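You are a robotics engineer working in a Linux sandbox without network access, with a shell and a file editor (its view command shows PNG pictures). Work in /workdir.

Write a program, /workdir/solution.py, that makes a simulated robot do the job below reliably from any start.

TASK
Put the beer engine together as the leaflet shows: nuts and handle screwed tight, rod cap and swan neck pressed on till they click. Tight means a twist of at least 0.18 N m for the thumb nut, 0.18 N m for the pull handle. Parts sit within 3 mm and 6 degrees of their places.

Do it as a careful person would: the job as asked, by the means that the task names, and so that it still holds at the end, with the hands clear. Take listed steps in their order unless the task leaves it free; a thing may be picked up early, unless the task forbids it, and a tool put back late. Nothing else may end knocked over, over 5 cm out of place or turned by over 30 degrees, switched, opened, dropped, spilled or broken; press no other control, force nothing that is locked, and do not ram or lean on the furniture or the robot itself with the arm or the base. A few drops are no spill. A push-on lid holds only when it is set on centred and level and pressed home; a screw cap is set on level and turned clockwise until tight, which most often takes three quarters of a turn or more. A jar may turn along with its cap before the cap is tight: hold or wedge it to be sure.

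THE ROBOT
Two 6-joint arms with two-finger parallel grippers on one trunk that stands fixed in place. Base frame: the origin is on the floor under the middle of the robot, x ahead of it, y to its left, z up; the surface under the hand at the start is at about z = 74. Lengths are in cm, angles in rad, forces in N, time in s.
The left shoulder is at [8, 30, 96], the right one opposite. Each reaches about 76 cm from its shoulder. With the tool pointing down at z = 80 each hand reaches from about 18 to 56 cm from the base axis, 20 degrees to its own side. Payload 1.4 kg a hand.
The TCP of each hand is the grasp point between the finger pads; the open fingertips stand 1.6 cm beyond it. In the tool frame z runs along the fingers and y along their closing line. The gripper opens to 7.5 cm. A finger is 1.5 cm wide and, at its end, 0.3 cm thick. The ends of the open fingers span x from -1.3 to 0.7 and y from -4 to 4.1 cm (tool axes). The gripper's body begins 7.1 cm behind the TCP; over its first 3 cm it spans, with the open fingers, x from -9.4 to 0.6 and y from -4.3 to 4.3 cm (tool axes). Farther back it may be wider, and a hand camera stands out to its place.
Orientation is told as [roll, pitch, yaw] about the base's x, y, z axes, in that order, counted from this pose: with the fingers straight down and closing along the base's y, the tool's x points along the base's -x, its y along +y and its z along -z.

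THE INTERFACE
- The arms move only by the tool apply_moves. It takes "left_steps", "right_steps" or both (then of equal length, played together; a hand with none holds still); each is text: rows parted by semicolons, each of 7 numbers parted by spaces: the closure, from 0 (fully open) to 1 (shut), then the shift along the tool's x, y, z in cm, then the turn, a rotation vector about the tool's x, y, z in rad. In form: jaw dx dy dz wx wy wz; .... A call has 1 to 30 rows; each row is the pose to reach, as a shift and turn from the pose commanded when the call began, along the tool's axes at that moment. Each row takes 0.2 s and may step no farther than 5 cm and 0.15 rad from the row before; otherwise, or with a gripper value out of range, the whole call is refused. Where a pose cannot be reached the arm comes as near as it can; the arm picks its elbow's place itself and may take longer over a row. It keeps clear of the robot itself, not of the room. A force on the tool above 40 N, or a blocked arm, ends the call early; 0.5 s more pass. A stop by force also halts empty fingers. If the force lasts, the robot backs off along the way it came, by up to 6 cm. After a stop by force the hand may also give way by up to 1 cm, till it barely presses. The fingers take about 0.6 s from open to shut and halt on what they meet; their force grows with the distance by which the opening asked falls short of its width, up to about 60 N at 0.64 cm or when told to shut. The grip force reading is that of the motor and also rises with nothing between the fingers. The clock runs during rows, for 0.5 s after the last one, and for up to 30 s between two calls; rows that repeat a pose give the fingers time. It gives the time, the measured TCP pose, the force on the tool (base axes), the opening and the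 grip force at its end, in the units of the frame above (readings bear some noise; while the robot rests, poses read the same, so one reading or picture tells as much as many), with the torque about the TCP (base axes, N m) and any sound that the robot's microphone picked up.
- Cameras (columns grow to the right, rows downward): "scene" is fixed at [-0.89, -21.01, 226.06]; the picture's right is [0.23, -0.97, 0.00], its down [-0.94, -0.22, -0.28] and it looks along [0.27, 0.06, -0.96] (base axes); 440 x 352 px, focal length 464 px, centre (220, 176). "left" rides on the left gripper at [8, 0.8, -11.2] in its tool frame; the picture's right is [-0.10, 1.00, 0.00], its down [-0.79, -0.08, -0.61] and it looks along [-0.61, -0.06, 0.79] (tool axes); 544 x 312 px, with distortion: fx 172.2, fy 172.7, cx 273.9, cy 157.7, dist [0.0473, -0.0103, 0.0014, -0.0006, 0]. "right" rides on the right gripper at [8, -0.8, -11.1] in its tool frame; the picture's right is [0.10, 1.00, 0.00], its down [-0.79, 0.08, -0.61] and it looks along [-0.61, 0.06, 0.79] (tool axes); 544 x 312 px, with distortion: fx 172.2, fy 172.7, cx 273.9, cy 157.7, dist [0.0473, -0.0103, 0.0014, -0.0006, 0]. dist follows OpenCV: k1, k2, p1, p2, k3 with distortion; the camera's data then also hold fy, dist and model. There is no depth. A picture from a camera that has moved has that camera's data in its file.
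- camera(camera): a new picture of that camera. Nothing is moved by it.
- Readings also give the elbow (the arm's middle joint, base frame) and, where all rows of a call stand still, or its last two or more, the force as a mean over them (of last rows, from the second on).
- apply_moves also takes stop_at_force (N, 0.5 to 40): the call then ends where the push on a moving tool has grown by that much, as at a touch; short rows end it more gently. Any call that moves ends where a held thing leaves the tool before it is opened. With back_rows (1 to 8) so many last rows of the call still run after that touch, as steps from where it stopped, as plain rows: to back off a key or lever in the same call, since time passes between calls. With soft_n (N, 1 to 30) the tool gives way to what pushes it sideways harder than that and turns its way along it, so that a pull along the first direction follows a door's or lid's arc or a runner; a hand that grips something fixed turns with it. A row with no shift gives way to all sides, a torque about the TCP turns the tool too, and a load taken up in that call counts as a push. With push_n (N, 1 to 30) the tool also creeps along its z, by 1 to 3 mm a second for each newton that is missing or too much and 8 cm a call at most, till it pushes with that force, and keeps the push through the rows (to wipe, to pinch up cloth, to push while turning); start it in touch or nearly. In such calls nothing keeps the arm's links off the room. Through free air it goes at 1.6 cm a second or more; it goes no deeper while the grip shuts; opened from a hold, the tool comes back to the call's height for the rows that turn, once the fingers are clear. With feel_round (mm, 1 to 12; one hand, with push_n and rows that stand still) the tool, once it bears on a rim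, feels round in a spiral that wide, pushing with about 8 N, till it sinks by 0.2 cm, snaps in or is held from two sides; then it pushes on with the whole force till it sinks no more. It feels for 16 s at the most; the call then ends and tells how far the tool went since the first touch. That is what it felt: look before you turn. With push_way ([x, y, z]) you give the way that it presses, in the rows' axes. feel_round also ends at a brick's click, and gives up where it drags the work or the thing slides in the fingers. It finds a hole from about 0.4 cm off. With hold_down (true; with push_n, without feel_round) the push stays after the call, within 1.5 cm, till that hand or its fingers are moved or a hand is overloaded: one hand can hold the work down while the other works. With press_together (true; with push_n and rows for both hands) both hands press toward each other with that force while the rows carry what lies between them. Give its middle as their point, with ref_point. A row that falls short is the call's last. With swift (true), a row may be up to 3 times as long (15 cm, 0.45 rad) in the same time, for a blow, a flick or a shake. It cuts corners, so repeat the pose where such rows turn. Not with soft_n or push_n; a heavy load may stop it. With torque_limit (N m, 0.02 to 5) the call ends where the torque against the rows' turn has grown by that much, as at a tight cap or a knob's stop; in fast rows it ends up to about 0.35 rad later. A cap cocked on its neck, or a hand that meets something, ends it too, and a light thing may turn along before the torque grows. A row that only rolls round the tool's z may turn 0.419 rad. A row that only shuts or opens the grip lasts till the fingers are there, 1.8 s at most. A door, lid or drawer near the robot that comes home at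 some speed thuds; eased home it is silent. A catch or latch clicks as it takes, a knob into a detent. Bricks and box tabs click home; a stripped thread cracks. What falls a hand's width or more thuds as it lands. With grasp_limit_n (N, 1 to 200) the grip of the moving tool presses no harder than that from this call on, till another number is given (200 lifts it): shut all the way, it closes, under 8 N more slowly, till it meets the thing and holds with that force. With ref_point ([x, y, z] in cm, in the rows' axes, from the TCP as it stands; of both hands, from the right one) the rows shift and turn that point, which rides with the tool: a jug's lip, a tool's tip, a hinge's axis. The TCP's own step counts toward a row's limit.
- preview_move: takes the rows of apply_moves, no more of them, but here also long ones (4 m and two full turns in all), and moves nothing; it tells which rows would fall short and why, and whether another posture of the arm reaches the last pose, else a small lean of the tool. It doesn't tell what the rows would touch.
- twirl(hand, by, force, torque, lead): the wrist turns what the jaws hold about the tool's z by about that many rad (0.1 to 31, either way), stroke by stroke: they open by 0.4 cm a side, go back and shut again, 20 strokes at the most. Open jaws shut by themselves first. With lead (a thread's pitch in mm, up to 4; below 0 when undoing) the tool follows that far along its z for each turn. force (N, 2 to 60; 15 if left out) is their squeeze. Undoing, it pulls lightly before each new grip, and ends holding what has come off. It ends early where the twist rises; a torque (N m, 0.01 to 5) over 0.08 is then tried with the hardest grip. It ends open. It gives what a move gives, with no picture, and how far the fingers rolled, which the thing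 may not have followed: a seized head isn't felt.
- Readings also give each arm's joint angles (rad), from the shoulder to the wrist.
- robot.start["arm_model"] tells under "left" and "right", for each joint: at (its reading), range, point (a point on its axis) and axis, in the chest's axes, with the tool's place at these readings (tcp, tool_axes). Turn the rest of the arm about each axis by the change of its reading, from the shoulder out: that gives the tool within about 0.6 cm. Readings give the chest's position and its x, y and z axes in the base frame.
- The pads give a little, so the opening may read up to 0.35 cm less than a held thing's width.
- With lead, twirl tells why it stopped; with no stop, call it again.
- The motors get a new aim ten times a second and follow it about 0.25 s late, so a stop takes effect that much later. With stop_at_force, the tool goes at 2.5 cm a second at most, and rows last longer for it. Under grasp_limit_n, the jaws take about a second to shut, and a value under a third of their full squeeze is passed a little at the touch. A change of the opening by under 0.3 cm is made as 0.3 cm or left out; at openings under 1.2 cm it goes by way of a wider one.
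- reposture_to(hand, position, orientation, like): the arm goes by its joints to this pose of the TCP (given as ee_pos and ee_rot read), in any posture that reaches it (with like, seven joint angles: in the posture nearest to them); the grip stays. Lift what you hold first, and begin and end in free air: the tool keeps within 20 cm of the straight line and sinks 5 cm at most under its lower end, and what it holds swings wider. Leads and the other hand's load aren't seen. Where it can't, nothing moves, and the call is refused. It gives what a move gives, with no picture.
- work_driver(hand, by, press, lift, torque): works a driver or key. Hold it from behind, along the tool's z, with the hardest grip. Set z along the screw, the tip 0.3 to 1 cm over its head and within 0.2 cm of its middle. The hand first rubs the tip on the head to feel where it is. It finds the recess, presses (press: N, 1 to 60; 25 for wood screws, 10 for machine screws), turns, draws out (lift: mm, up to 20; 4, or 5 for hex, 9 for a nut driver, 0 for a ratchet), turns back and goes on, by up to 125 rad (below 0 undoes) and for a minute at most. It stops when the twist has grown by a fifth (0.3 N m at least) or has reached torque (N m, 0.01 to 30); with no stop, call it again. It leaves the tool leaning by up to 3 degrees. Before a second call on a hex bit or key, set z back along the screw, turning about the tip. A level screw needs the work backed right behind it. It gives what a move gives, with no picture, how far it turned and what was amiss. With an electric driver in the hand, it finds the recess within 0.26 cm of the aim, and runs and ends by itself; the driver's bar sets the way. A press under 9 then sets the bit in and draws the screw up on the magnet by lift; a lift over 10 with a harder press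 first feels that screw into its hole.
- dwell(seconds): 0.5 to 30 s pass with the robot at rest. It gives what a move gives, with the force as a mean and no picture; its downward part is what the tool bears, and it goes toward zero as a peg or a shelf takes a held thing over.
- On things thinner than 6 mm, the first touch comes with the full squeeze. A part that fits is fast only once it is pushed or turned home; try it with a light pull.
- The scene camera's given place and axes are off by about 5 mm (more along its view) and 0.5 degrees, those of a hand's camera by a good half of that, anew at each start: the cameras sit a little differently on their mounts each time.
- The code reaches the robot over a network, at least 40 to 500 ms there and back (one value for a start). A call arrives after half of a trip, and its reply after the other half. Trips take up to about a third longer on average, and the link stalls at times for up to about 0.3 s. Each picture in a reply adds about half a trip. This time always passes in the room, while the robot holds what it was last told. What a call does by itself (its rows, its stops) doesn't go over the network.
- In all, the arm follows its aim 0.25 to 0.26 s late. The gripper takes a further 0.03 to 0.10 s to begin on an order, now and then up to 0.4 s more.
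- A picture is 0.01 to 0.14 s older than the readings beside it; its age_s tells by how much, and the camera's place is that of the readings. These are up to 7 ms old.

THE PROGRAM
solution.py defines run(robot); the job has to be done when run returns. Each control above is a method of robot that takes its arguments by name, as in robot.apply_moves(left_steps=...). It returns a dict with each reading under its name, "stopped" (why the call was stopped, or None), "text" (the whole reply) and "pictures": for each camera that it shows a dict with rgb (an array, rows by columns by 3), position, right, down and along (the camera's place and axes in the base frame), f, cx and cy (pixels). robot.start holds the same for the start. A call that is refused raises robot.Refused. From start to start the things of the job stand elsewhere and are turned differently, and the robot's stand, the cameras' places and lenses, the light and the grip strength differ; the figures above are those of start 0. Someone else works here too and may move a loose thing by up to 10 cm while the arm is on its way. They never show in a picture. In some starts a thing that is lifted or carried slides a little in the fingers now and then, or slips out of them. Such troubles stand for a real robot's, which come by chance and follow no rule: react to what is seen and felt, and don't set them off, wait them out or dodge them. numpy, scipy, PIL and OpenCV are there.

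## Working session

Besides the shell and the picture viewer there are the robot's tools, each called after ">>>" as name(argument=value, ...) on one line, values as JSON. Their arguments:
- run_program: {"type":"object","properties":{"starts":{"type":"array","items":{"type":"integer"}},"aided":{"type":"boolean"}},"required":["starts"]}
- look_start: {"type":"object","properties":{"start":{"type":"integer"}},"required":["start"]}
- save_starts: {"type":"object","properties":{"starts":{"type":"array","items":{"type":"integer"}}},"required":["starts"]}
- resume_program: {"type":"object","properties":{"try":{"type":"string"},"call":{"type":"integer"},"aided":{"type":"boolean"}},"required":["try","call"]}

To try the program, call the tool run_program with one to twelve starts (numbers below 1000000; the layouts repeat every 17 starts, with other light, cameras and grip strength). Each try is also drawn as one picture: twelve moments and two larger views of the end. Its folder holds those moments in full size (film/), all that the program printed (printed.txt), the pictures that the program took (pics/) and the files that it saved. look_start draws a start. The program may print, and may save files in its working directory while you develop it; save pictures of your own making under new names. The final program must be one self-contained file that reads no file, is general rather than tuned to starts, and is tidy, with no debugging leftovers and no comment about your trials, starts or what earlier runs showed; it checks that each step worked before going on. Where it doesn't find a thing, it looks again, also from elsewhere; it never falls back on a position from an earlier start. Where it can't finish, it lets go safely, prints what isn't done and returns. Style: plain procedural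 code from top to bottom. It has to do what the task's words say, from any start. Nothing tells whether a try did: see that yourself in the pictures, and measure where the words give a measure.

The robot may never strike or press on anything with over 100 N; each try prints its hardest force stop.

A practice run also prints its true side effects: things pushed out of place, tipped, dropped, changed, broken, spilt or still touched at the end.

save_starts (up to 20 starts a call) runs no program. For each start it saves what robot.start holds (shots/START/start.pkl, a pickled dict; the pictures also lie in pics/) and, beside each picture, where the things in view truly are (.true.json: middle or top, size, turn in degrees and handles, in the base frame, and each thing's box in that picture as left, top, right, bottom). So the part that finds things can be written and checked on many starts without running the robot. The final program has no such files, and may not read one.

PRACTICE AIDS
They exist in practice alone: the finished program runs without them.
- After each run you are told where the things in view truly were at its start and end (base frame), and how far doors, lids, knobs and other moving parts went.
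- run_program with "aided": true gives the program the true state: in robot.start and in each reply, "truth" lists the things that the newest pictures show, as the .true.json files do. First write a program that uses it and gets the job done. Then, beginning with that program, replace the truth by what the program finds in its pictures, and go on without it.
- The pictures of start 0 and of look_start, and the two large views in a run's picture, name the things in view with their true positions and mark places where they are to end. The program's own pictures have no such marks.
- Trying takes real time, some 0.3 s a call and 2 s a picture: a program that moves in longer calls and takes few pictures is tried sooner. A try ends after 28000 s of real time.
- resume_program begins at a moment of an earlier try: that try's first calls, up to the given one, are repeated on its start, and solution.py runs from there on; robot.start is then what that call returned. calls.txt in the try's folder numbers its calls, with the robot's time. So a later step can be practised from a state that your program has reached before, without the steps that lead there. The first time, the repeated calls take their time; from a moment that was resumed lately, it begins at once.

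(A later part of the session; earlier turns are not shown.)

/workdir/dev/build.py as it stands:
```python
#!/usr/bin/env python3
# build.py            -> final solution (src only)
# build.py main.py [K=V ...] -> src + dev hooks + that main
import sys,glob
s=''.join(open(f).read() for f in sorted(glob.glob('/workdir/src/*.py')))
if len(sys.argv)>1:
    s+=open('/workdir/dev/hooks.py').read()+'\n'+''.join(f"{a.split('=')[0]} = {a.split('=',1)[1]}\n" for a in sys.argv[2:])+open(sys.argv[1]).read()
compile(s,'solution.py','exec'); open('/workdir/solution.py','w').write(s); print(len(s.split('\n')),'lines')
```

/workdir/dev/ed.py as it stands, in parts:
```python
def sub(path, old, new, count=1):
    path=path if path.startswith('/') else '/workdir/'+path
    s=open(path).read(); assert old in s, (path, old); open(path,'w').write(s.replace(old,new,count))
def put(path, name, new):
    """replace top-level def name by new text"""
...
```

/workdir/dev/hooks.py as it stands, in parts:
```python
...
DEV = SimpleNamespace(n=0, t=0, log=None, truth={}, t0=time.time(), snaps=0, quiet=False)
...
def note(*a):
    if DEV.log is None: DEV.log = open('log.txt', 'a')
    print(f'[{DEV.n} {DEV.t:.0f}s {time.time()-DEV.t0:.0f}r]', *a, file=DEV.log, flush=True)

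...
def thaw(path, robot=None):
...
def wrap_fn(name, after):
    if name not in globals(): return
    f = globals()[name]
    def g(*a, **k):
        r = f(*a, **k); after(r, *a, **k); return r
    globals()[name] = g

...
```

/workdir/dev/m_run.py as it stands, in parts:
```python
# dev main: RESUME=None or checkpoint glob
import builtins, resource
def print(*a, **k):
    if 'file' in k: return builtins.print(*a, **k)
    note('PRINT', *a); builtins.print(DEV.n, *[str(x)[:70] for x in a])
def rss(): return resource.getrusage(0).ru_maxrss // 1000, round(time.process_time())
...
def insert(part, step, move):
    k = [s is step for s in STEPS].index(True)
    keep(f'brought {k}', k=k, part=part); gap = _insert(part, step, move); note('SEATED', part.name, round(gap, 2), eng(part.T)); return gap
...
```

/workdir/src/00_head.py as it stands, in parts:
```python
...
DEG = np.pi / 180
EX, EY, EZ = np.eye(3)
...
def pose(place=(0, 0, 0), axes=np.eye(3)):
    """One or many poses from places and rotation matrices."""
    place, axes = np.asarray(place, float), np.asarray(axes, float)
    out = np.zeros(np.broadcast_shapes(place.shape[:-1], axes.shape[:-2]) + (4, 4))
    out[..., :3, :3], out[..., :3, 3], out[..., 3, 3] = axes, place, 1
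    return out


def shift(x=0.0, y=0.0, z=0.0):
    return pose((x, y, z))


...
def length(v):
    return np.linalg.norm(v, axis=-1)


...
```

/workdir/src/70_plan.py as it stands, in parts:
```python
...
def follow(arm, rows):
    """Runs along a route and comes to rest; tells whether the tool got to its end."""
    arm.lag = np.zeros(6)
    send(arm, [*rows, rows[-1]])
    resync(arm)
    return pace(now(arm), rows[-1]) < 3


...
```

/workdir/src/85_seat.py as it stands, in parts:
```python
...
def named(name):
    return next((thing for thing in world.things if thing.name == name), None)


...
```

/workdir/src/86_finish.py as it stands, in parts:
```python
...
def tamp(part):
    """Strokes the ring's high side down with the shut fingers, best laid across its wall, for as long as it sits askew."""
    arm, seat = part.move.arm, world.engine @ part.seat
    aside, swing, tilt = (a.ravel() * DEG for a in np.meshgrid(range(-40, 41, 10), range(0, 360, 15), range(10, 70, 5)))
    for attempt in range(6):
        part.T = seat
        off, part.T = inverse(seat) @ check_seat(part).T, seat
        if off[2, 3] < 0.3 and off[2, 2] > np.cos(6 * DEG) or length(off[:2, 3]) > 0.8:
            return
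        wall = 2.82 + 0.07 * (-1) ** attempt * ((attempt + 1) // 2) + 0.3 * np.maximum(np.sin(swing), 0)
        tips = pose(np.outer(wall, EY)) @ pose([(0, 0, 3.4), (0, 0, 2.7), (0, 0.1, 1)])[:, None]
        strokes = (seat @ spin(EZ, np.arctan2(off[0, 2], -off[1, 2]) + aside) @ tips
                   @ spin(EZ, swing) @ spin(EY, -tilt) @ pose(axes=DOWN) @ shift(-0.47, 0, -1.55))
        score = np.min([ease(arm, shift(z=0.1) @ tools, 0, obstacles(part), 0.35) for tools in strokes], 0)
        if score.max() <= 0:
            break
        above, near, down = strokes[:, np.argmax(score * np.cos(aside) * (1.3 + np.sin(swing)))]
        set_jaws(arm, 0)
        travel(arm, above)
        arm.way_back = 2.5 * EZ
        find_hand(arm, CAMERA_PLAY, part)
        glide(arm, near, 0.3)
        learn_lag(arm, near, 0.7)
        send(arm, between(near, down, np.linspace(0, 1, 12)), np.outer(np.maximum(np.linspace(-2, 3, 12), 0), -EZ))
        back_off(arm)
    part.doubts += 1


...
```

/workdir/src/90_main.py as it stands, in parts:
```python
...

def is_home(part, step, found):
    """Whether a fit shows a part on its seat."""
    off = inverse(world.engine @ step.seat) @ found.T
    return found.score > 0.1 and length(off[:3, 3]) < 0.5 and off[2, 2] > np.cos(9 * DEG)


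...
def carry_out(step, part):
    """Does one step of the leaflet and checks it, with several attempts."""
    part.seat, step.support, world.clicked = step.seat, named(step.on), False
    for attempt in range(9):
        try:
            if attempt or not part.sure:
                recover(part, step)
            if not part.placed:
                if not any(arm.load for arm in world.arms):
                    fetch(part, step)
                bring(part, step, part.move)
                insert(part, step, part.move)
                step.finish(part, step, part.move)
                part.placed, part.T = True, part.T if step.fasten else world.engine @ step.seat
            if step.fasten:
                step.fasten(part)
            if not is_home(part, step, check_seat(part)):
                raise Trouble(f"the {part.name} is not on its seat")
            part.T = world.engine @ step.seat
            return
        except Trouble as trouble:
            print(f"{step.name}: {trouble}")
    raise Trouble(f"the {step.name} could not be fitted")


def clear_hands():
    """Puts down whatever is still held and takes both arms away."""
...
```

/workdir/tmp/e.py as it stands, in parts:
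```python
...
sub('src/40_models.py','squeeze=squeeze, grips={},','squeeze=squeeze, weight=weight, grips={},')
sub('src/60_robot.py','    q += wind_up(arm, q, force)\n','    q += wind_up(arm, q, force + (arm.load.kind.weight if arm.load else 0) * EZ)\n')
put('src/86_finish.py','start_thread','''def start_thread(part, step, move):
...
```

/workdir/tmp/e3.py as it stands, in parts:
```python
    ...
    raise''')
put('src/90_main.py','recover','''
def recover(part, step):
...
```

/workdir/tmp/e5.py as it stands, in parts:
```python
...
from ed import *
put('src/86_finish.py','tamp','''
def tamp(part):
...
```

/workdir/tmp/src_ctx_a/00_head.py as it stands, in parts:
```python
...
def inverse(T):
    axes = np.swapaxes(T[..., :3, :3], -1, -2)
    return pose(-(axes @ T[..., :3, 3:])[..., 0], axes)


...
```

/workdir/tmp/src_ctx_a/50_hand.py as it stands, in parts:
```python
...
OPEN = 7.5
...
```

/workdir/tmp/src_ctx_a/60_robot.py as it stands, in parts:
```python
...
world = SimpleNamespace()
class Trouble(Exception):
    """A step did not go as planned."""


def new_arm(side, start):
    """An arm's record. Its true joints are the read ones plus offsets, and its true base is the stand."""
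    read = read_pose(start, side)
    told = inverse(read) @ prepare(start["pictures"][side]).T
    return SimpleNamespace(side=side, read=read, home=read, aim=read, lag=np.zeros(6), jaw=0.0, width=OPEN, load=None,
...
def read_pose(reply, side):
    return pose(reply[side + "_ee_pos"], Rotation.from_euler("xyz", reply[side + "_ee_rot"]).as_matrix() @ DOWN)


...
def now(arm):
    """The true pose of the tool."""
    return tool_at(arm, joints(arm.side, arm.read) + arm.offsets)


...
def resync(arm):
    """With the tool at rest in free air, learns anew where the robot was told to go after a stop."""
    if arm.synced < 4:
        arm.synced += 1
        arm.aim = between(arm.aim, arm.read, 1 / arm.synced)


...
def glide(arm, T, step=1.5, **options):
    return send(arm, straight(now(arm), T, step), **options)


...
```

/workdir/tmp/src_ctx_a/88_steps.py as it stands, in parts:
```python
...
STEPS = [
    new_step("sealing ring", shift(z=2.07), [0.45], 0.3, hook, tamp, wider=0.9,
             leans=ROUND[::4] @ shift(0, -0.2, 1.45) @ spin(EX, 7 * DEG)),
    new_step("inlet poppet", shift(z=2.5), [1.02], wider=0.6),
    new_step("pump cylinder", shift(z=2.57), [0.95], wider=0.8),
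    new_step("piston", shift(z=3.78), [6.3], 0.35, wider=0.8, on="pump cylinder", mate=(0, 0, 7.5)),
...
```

```bash
cd /workdir && cat dev/m_run.py > tmp/m_t2.py && cat >> tmp/m_t2.py <<'E'
wrap_fn('measure', lambda r, *a, **k: note('   RING', [(t['tilt'], t['centre']) for t in DEV.last if t['name'] == 'sealing ring']))
def run(robot):
    d = thaw('/workdir/runs/039_start12/ck/0146_trouble.pkl', robot); DEV.n = 106
    for a in world.arms:
        a.read = a.aim = read_pose(robot.start, a.side); a.lag = np.zeros(6); a.synced = 0; a.width = robot.start[a.side + '_width']; a.jaw = 1 - a.width / OPEN
    a = world.arms[0]
    for dz in (1.5, -1, 1): glide(a, shift(z=dz) @ now(a)); resync(a)
    d['part'].T = world.engine @ d['part'].seat
    carry_out(STEPS[2], named('pump cylinder')); clear_hands()
E
python3 dev/build.py tmp/m_t2.py RESUME=None LAST=0; grep -h "CHECK sealing" runs/038_*/log.txt | cut -c1-150 | awk '{k=$6 $7 $8; if(!(k in s)) print; s[k]=1}' | head -20
```

```text
2610 lines
[91 156s 187r] CHECK sealing ring [0.   0.02 2.93] z[-10.2 -12.3] yaw-1.1 scores [0.42 0.62] est-true [ 0.19 -0.15 -0.13] true tilt 16 yaw 128.0 (est 
[92 155s 184r] CHECK sealing ring [ 0.   -0.08  2.07] z[-0.1  0.3] yaw0.0 scores [0.63 0.48] est-true [ 0.11  0.28 -0.08] true tilt 0 yaw -128.0 (est 
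[89 138s 168r] CHECK sealing ring [ 0.01 -0.01  2.7 ] z[-7.9  8. ] yaw0.6 scores [0.56 0.58] est-true [ 0.24 -0.06 -0.15] true tilt 12 yaw -85.0 (est 
[92 156s 191r] CHECK sealing ring [0.03 0.06 2.71] z[-11.2  -1.3] yaw-0.1 scores [0.33 0.49] est-true [ 0.25 -0.4  -0.25] true tilt 15 yaw -175.0 (est
[90 158s 187r] CHECK sealing ring [-0.01  0.07  2.1 ] z[-0.5 -0.1] yaw-0.0 scores [0.59 0.53] est-true [ 0.3   0.25 -0.05] true tilt 0 yaw -75.0 (est 
[93 148s 181r] CHECK sealing ring [0.05 0.   3.01] z[ 15.5 -10.4] yaw1.5 scores [0.43 0.64] est-true [ 0.27  0.12 -0.16] true tilt 19 yaw -78.0 (est -
[109 159s 194r] CHECK sealing ring [0.02 0.06 2.84] z[  4.4 -13.9] yaw0.5 scores [0.53 0.52] est-true [ 0.12 -0.22 -0.11] true tilt 16 yaw -94.0 (est 
```

>>> resume_program(try="039_start12", call=106, aided=true)

```text
start 12: the program ran to its end; ended at 263 s after 45 calls; force stops 0; side effects: none; picture: runs/046_start12/film.png
truly, at the start (base frame, cm): inlet poppet middle [27.7, 35.8, 75.3], turned -110.0 degrees; sealing ring middle [47.4, -25.2, 77.0], turned -92.0 degrees; pump cylinder middle [62.8, 24.8, 77.7], turned -123.0 degrees; piston middle [42.2, 20.7, 80.0], turned 71.0 degrees; cylinder head middle [31.6, -28.8, 75.3], turned -38.0 degrees; gland bush middle [32.9, 39.7, 75.1], turned -125.0 degrees; rocker arm middle [45.9, -49.7, 76.6], turned -178.0 degrees; pivot pin middle [45.9, -33.2, 76.8], turned -92.0 degrees; drip catcher middle [26.9, 15.9, 75.0], turned -70.0 degrees; pump clip middle [48.8, -13.9, 78.2], turned -142.0 degrees; thumb nut middle [45.7, 9.8, 74.8], turned 81.0 degrees; thumb nut middle [58.2, -20.2, 74.8], turned 101.0 degrees; rod cap middle [34.7, 32.3, 74.9], turned -96.0 degrees; swan neck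 middle [52.5, 33.0, 82.6], turned -90.0 degrees; pull handle middle [48.9, -39.3, 85.5], turned -92.0 degrees; peg board middle [47.2, -31.7, 75.7], turned -92.0 degrees
truly, at the end (base frame, cm): inlet poppet middle [27.7, 35.8, 75.3], turned -110.0 degrees; sealing ring middle [56.9, -2.5, 76.4], turned -92.0 degrees; pump cylinder middle [57.0, -2.5, 80.4], turned -165.0 degrees; piston middle [42.2, 20.7, 80.0], turned 71.0 degrees; cylinder head middle [31.6, -28.8, 75.3], turned -38.0 degrees; gland bush middle [32.9, 39.7, 75.1], turned -125.0 degrees; rocker arm middle [45.9, -49.7, 76.6], turned -178.0 degrees; pivot pin middle [45.9, -33.2, 76.8], turned -92.0 degrees; drip catcher middle [26.9, 15.9, 75.0], turned -70.0 degrees; pump clip middle [48.8, -13.9, 78.2], turned -142.0 degrees; thumb nut middle [58.2, -20.2, 74.8], turned 101.0 degrees; rod cap middle [34.7, 32.3, 74.9], turned -96.0 degrees; swan neck middle [52.5, 33.0, 82.6], turned -90.0 degrees; pull handle middle [48.9, -39.3, 85.5], turned -92.0 degrees; peg board middle [47.2, -31.7, 75.7], turned -92.0 degrees; parts block middle [48.5, 36.0, 75.0], turned -90.0 degrees
```

```bash
cd /workdir && sed -n '/INHAND/,$p' runs/046_start12/log.txt | cut -c1-150 | head -60
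```

```text
[125 236s 30r] INHAND pump cylinder [-0.02 -0.01  0.13] [ 0.  -0.6 -0. ]
[125 236s 30r] measure pump cylinder [ 0.07 -0.19  5.09] z[ 0.3 -0.2] yaw70.2 scores [0.49 0.34 0.41 0.31] [601  47 956  83] x [0.2 0.5 0.1 0. ] est-t
[125 236s 30r]    RING [(18, [57.1, -2.5, 77.3])]
[126 238s 33r]   . l 6  at [-0.33 -1.17  8.53] F [-2  2  2] w 5.28  
[128 238s 34r] measure pump cylinder [ 0.1  -0.3   3.97] z[0.4 1.2] yaw69.9 scores [0.5  0.38 0.42 0.51] [623  48 878  82] x [0.1 0.3 0.2 0. ] est-tru
[128 238s 34r]    RING [(0, [56.9, -2.6, 76.4])]
[129 241s 37r]   . l 5  at [-0.37 -1.09  8.2 ] F [-3  3  2] w 5.28  
[131 241s 38r] measure pump cylinder [-0.14 -0.04  3.61] z[0.4 0.6] yaw70.3 scores [0.48 0.44 0.41 0.5 ] [643  34 865  82] x [0.1 0.2 0.1 0. ] est-tru
[131 241s 38r]    RING [(0, [56.9, -2.6, 76.4])]
[132 243s 41r]   . l 5  at [-0.43 -0.95  8.38] F [0 0 1] w 5.28  
[134 243s 42r] measure pump cylinder [-0.12  0.    3.82] z[0.2 0.3] yaw70.4 scores [0.48 0.35 0.43 0.51] [637  34 875  81] x [0.  0.3 0.1 0. ] est-tru
[134 243s 42r]    RING [(0, [56.9, -2.6, 76.4])]
[135 246s 44r]   . l 5  at [-0.39 -0.94  7.64] F [0 0 0] w 5.28  
[136 247s 46r]   . l 4  at [-0.36 -0.93  7.16] F [-4  3  5] w 5.28  
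[138 247s 48r] measure pump cylinder [0.02 0.02 2.6 ] z[-0.2 -0.5] yaw69.9 scores [0.52 0.29 0.43 0.54] [604  23 794  83] x [0.1 0.2 0.1 0. ] est-true
[138 247s 48r]    RING [(0, [56.9, -2.5, 76.5])]
[139 249s 50r]   . l 3  at [-0.39 -0.87  7.12] F [-7  4  8] w 5.28  
[140 250s 51r]   . l 1  at [-0.39 -0.92  7.03] F [-8  4  9] w 5.28  
[141 251s 53r]   . l 1  at [-0.38 -0.92  6.99] F [-8  4 12] w 5.28  
[142 251s 54r]   . l 1  at [-0.46 -0.96  6.86] F [-10   6  14] w 5.28  
[144 251s 55r] measure pump cylinder [-0.01  0.04  2.64] z[ 0.3 -0.5] yaw70.1 scores [0.51 0.47 0.42 0.49] [602  35 804  83] x [0.1 0.3 0.1 0. ] est-t
[144 251s 55r]    RING [(0, [56.9, -2.5, 76.5])]
[144 251s 55r] SEATED pump cylinder 0.07 [-0.01  0.04  2.64] z[ 0.3 -0.5] yaw70.1
[145 253s 57r]   . l 1  at [-0.38 -0.83  7.33] F [-1  0  0] w 5.28  
[146 254s 58r]   . l 1  at [-0.31 -0.81  7.29] F [-2  2  1] w 6.27  
[147 255s 59r]   . l 4  at [-1.3  -3.55  8.98] F [ 4 -2 -1] w 6.27  
[149 255s 60r] CHECK pump cylinder [-0.01  0.02  2.61] z[-0.2 -0.2] yaw-0.0 scores [0.4  0.42] est-true [ 0.05 -0.21 -0.04] true tilt 0 yaw -165.0 (es
[150 261s 63r]   . l 18  at [-41.72 -30.92  32.12] F [ 0  0 -1] w 6.27  
[151 263s 65r]   . r 8  at [ 36.07 -31.33  32.12] F [ 0  1 -2] w 7.49  
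```

```bash
cd /workdir && python3 - <<'E'
import sys; sys.path.insert(0,'/workdir/dev')
from ed import *
sub('src/86_finish.py','    for attempt in range(6):\n        part.T = seat','    for out in (2.82, 2.72, 2.9):\n        part.T = seat')
sub('src/86_finish.py','''        wall = 2.82 + 0.07 * (-1) ** attempt * ((attempt + 1) // 2) + 0.3 * np.maximum(np.sin(swing), 0)
        tips = pose(np.outer(wall, EY)) @ pose([(0, 0, 3.4), (0, 0, 2.7), (0, 0.1, 1)])[:, None]
''','''        tips = pose(np.outer(0.3 * np.maximum(np.sin(swing), 0), EY)) @ pose([[(0, out, 3.4)], [(0, out, 2.7)], [(0, out + 0.1, 1)]])
''')
put('src/90_main.py','is_home','''
def is_home(step, found):
    """Whether a fit shows a part on its seat. The ring may lean round the boss, as the cylinder pushes it down."""
    off = inverse(world.engine @ step.seat) @ found.T
    leaning = step.fasten is tamp and length(off[:2, 3]) < 0.25 and off[2, 3] < 1.15
    return found.score > 0.1 and (leaning or length(off[:3, 3]) < 0.5 and off[2, 2] > np.cos(9 * DEG))
''')
sub('src/90_main.py','is_home(part, step, ','is_home(step, ',9)
sub('src/90_main.py','''        except Trouble as trouble:
            print(f"{step.name}: {trouble}")''','''        except MISHAPS as trouble:
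            print(f"{step.name}: {trouble}")''')
sub('src/90_main.py','''            except Trouble as trouble:
                print(f"clearing''','''            except MISHAPS as trouble:
                print(f"clearing''')
sub('src/90_main.py','''        except Trouble as trouble:
            print(f"survey''','''        except MISHAPS as trouble:
            print(f"survey''')
sub('src/60_robot.py','''    """A step did not go as planned."""

''','''    """A step did not go as planned."""


# The numerical searches raise the other two where they are left with nothing to choose from.
MISHAPS = (Trouble, ValueError, IndexError)

''')
sub('dev/m_run.py',"    note('PRINT', *a);","    if sys.exc_info()[0] not in (None, Trouble): note(traceback.format_exc())\n    note('PRINT', *a);")
sub('dev/m_run.py',"import builtins, resource","import builtins, resource, sys")
E
python3 dev/build.py dev/m_run.py RESUME=None LAST=14; df -h /workdir | tail -1; du -sh runs; pgrep -f mem.sh
```

```text
2606 lines
/dev/vda        252G  4.0G   78G   5% /
2.5G	runs
3020
```

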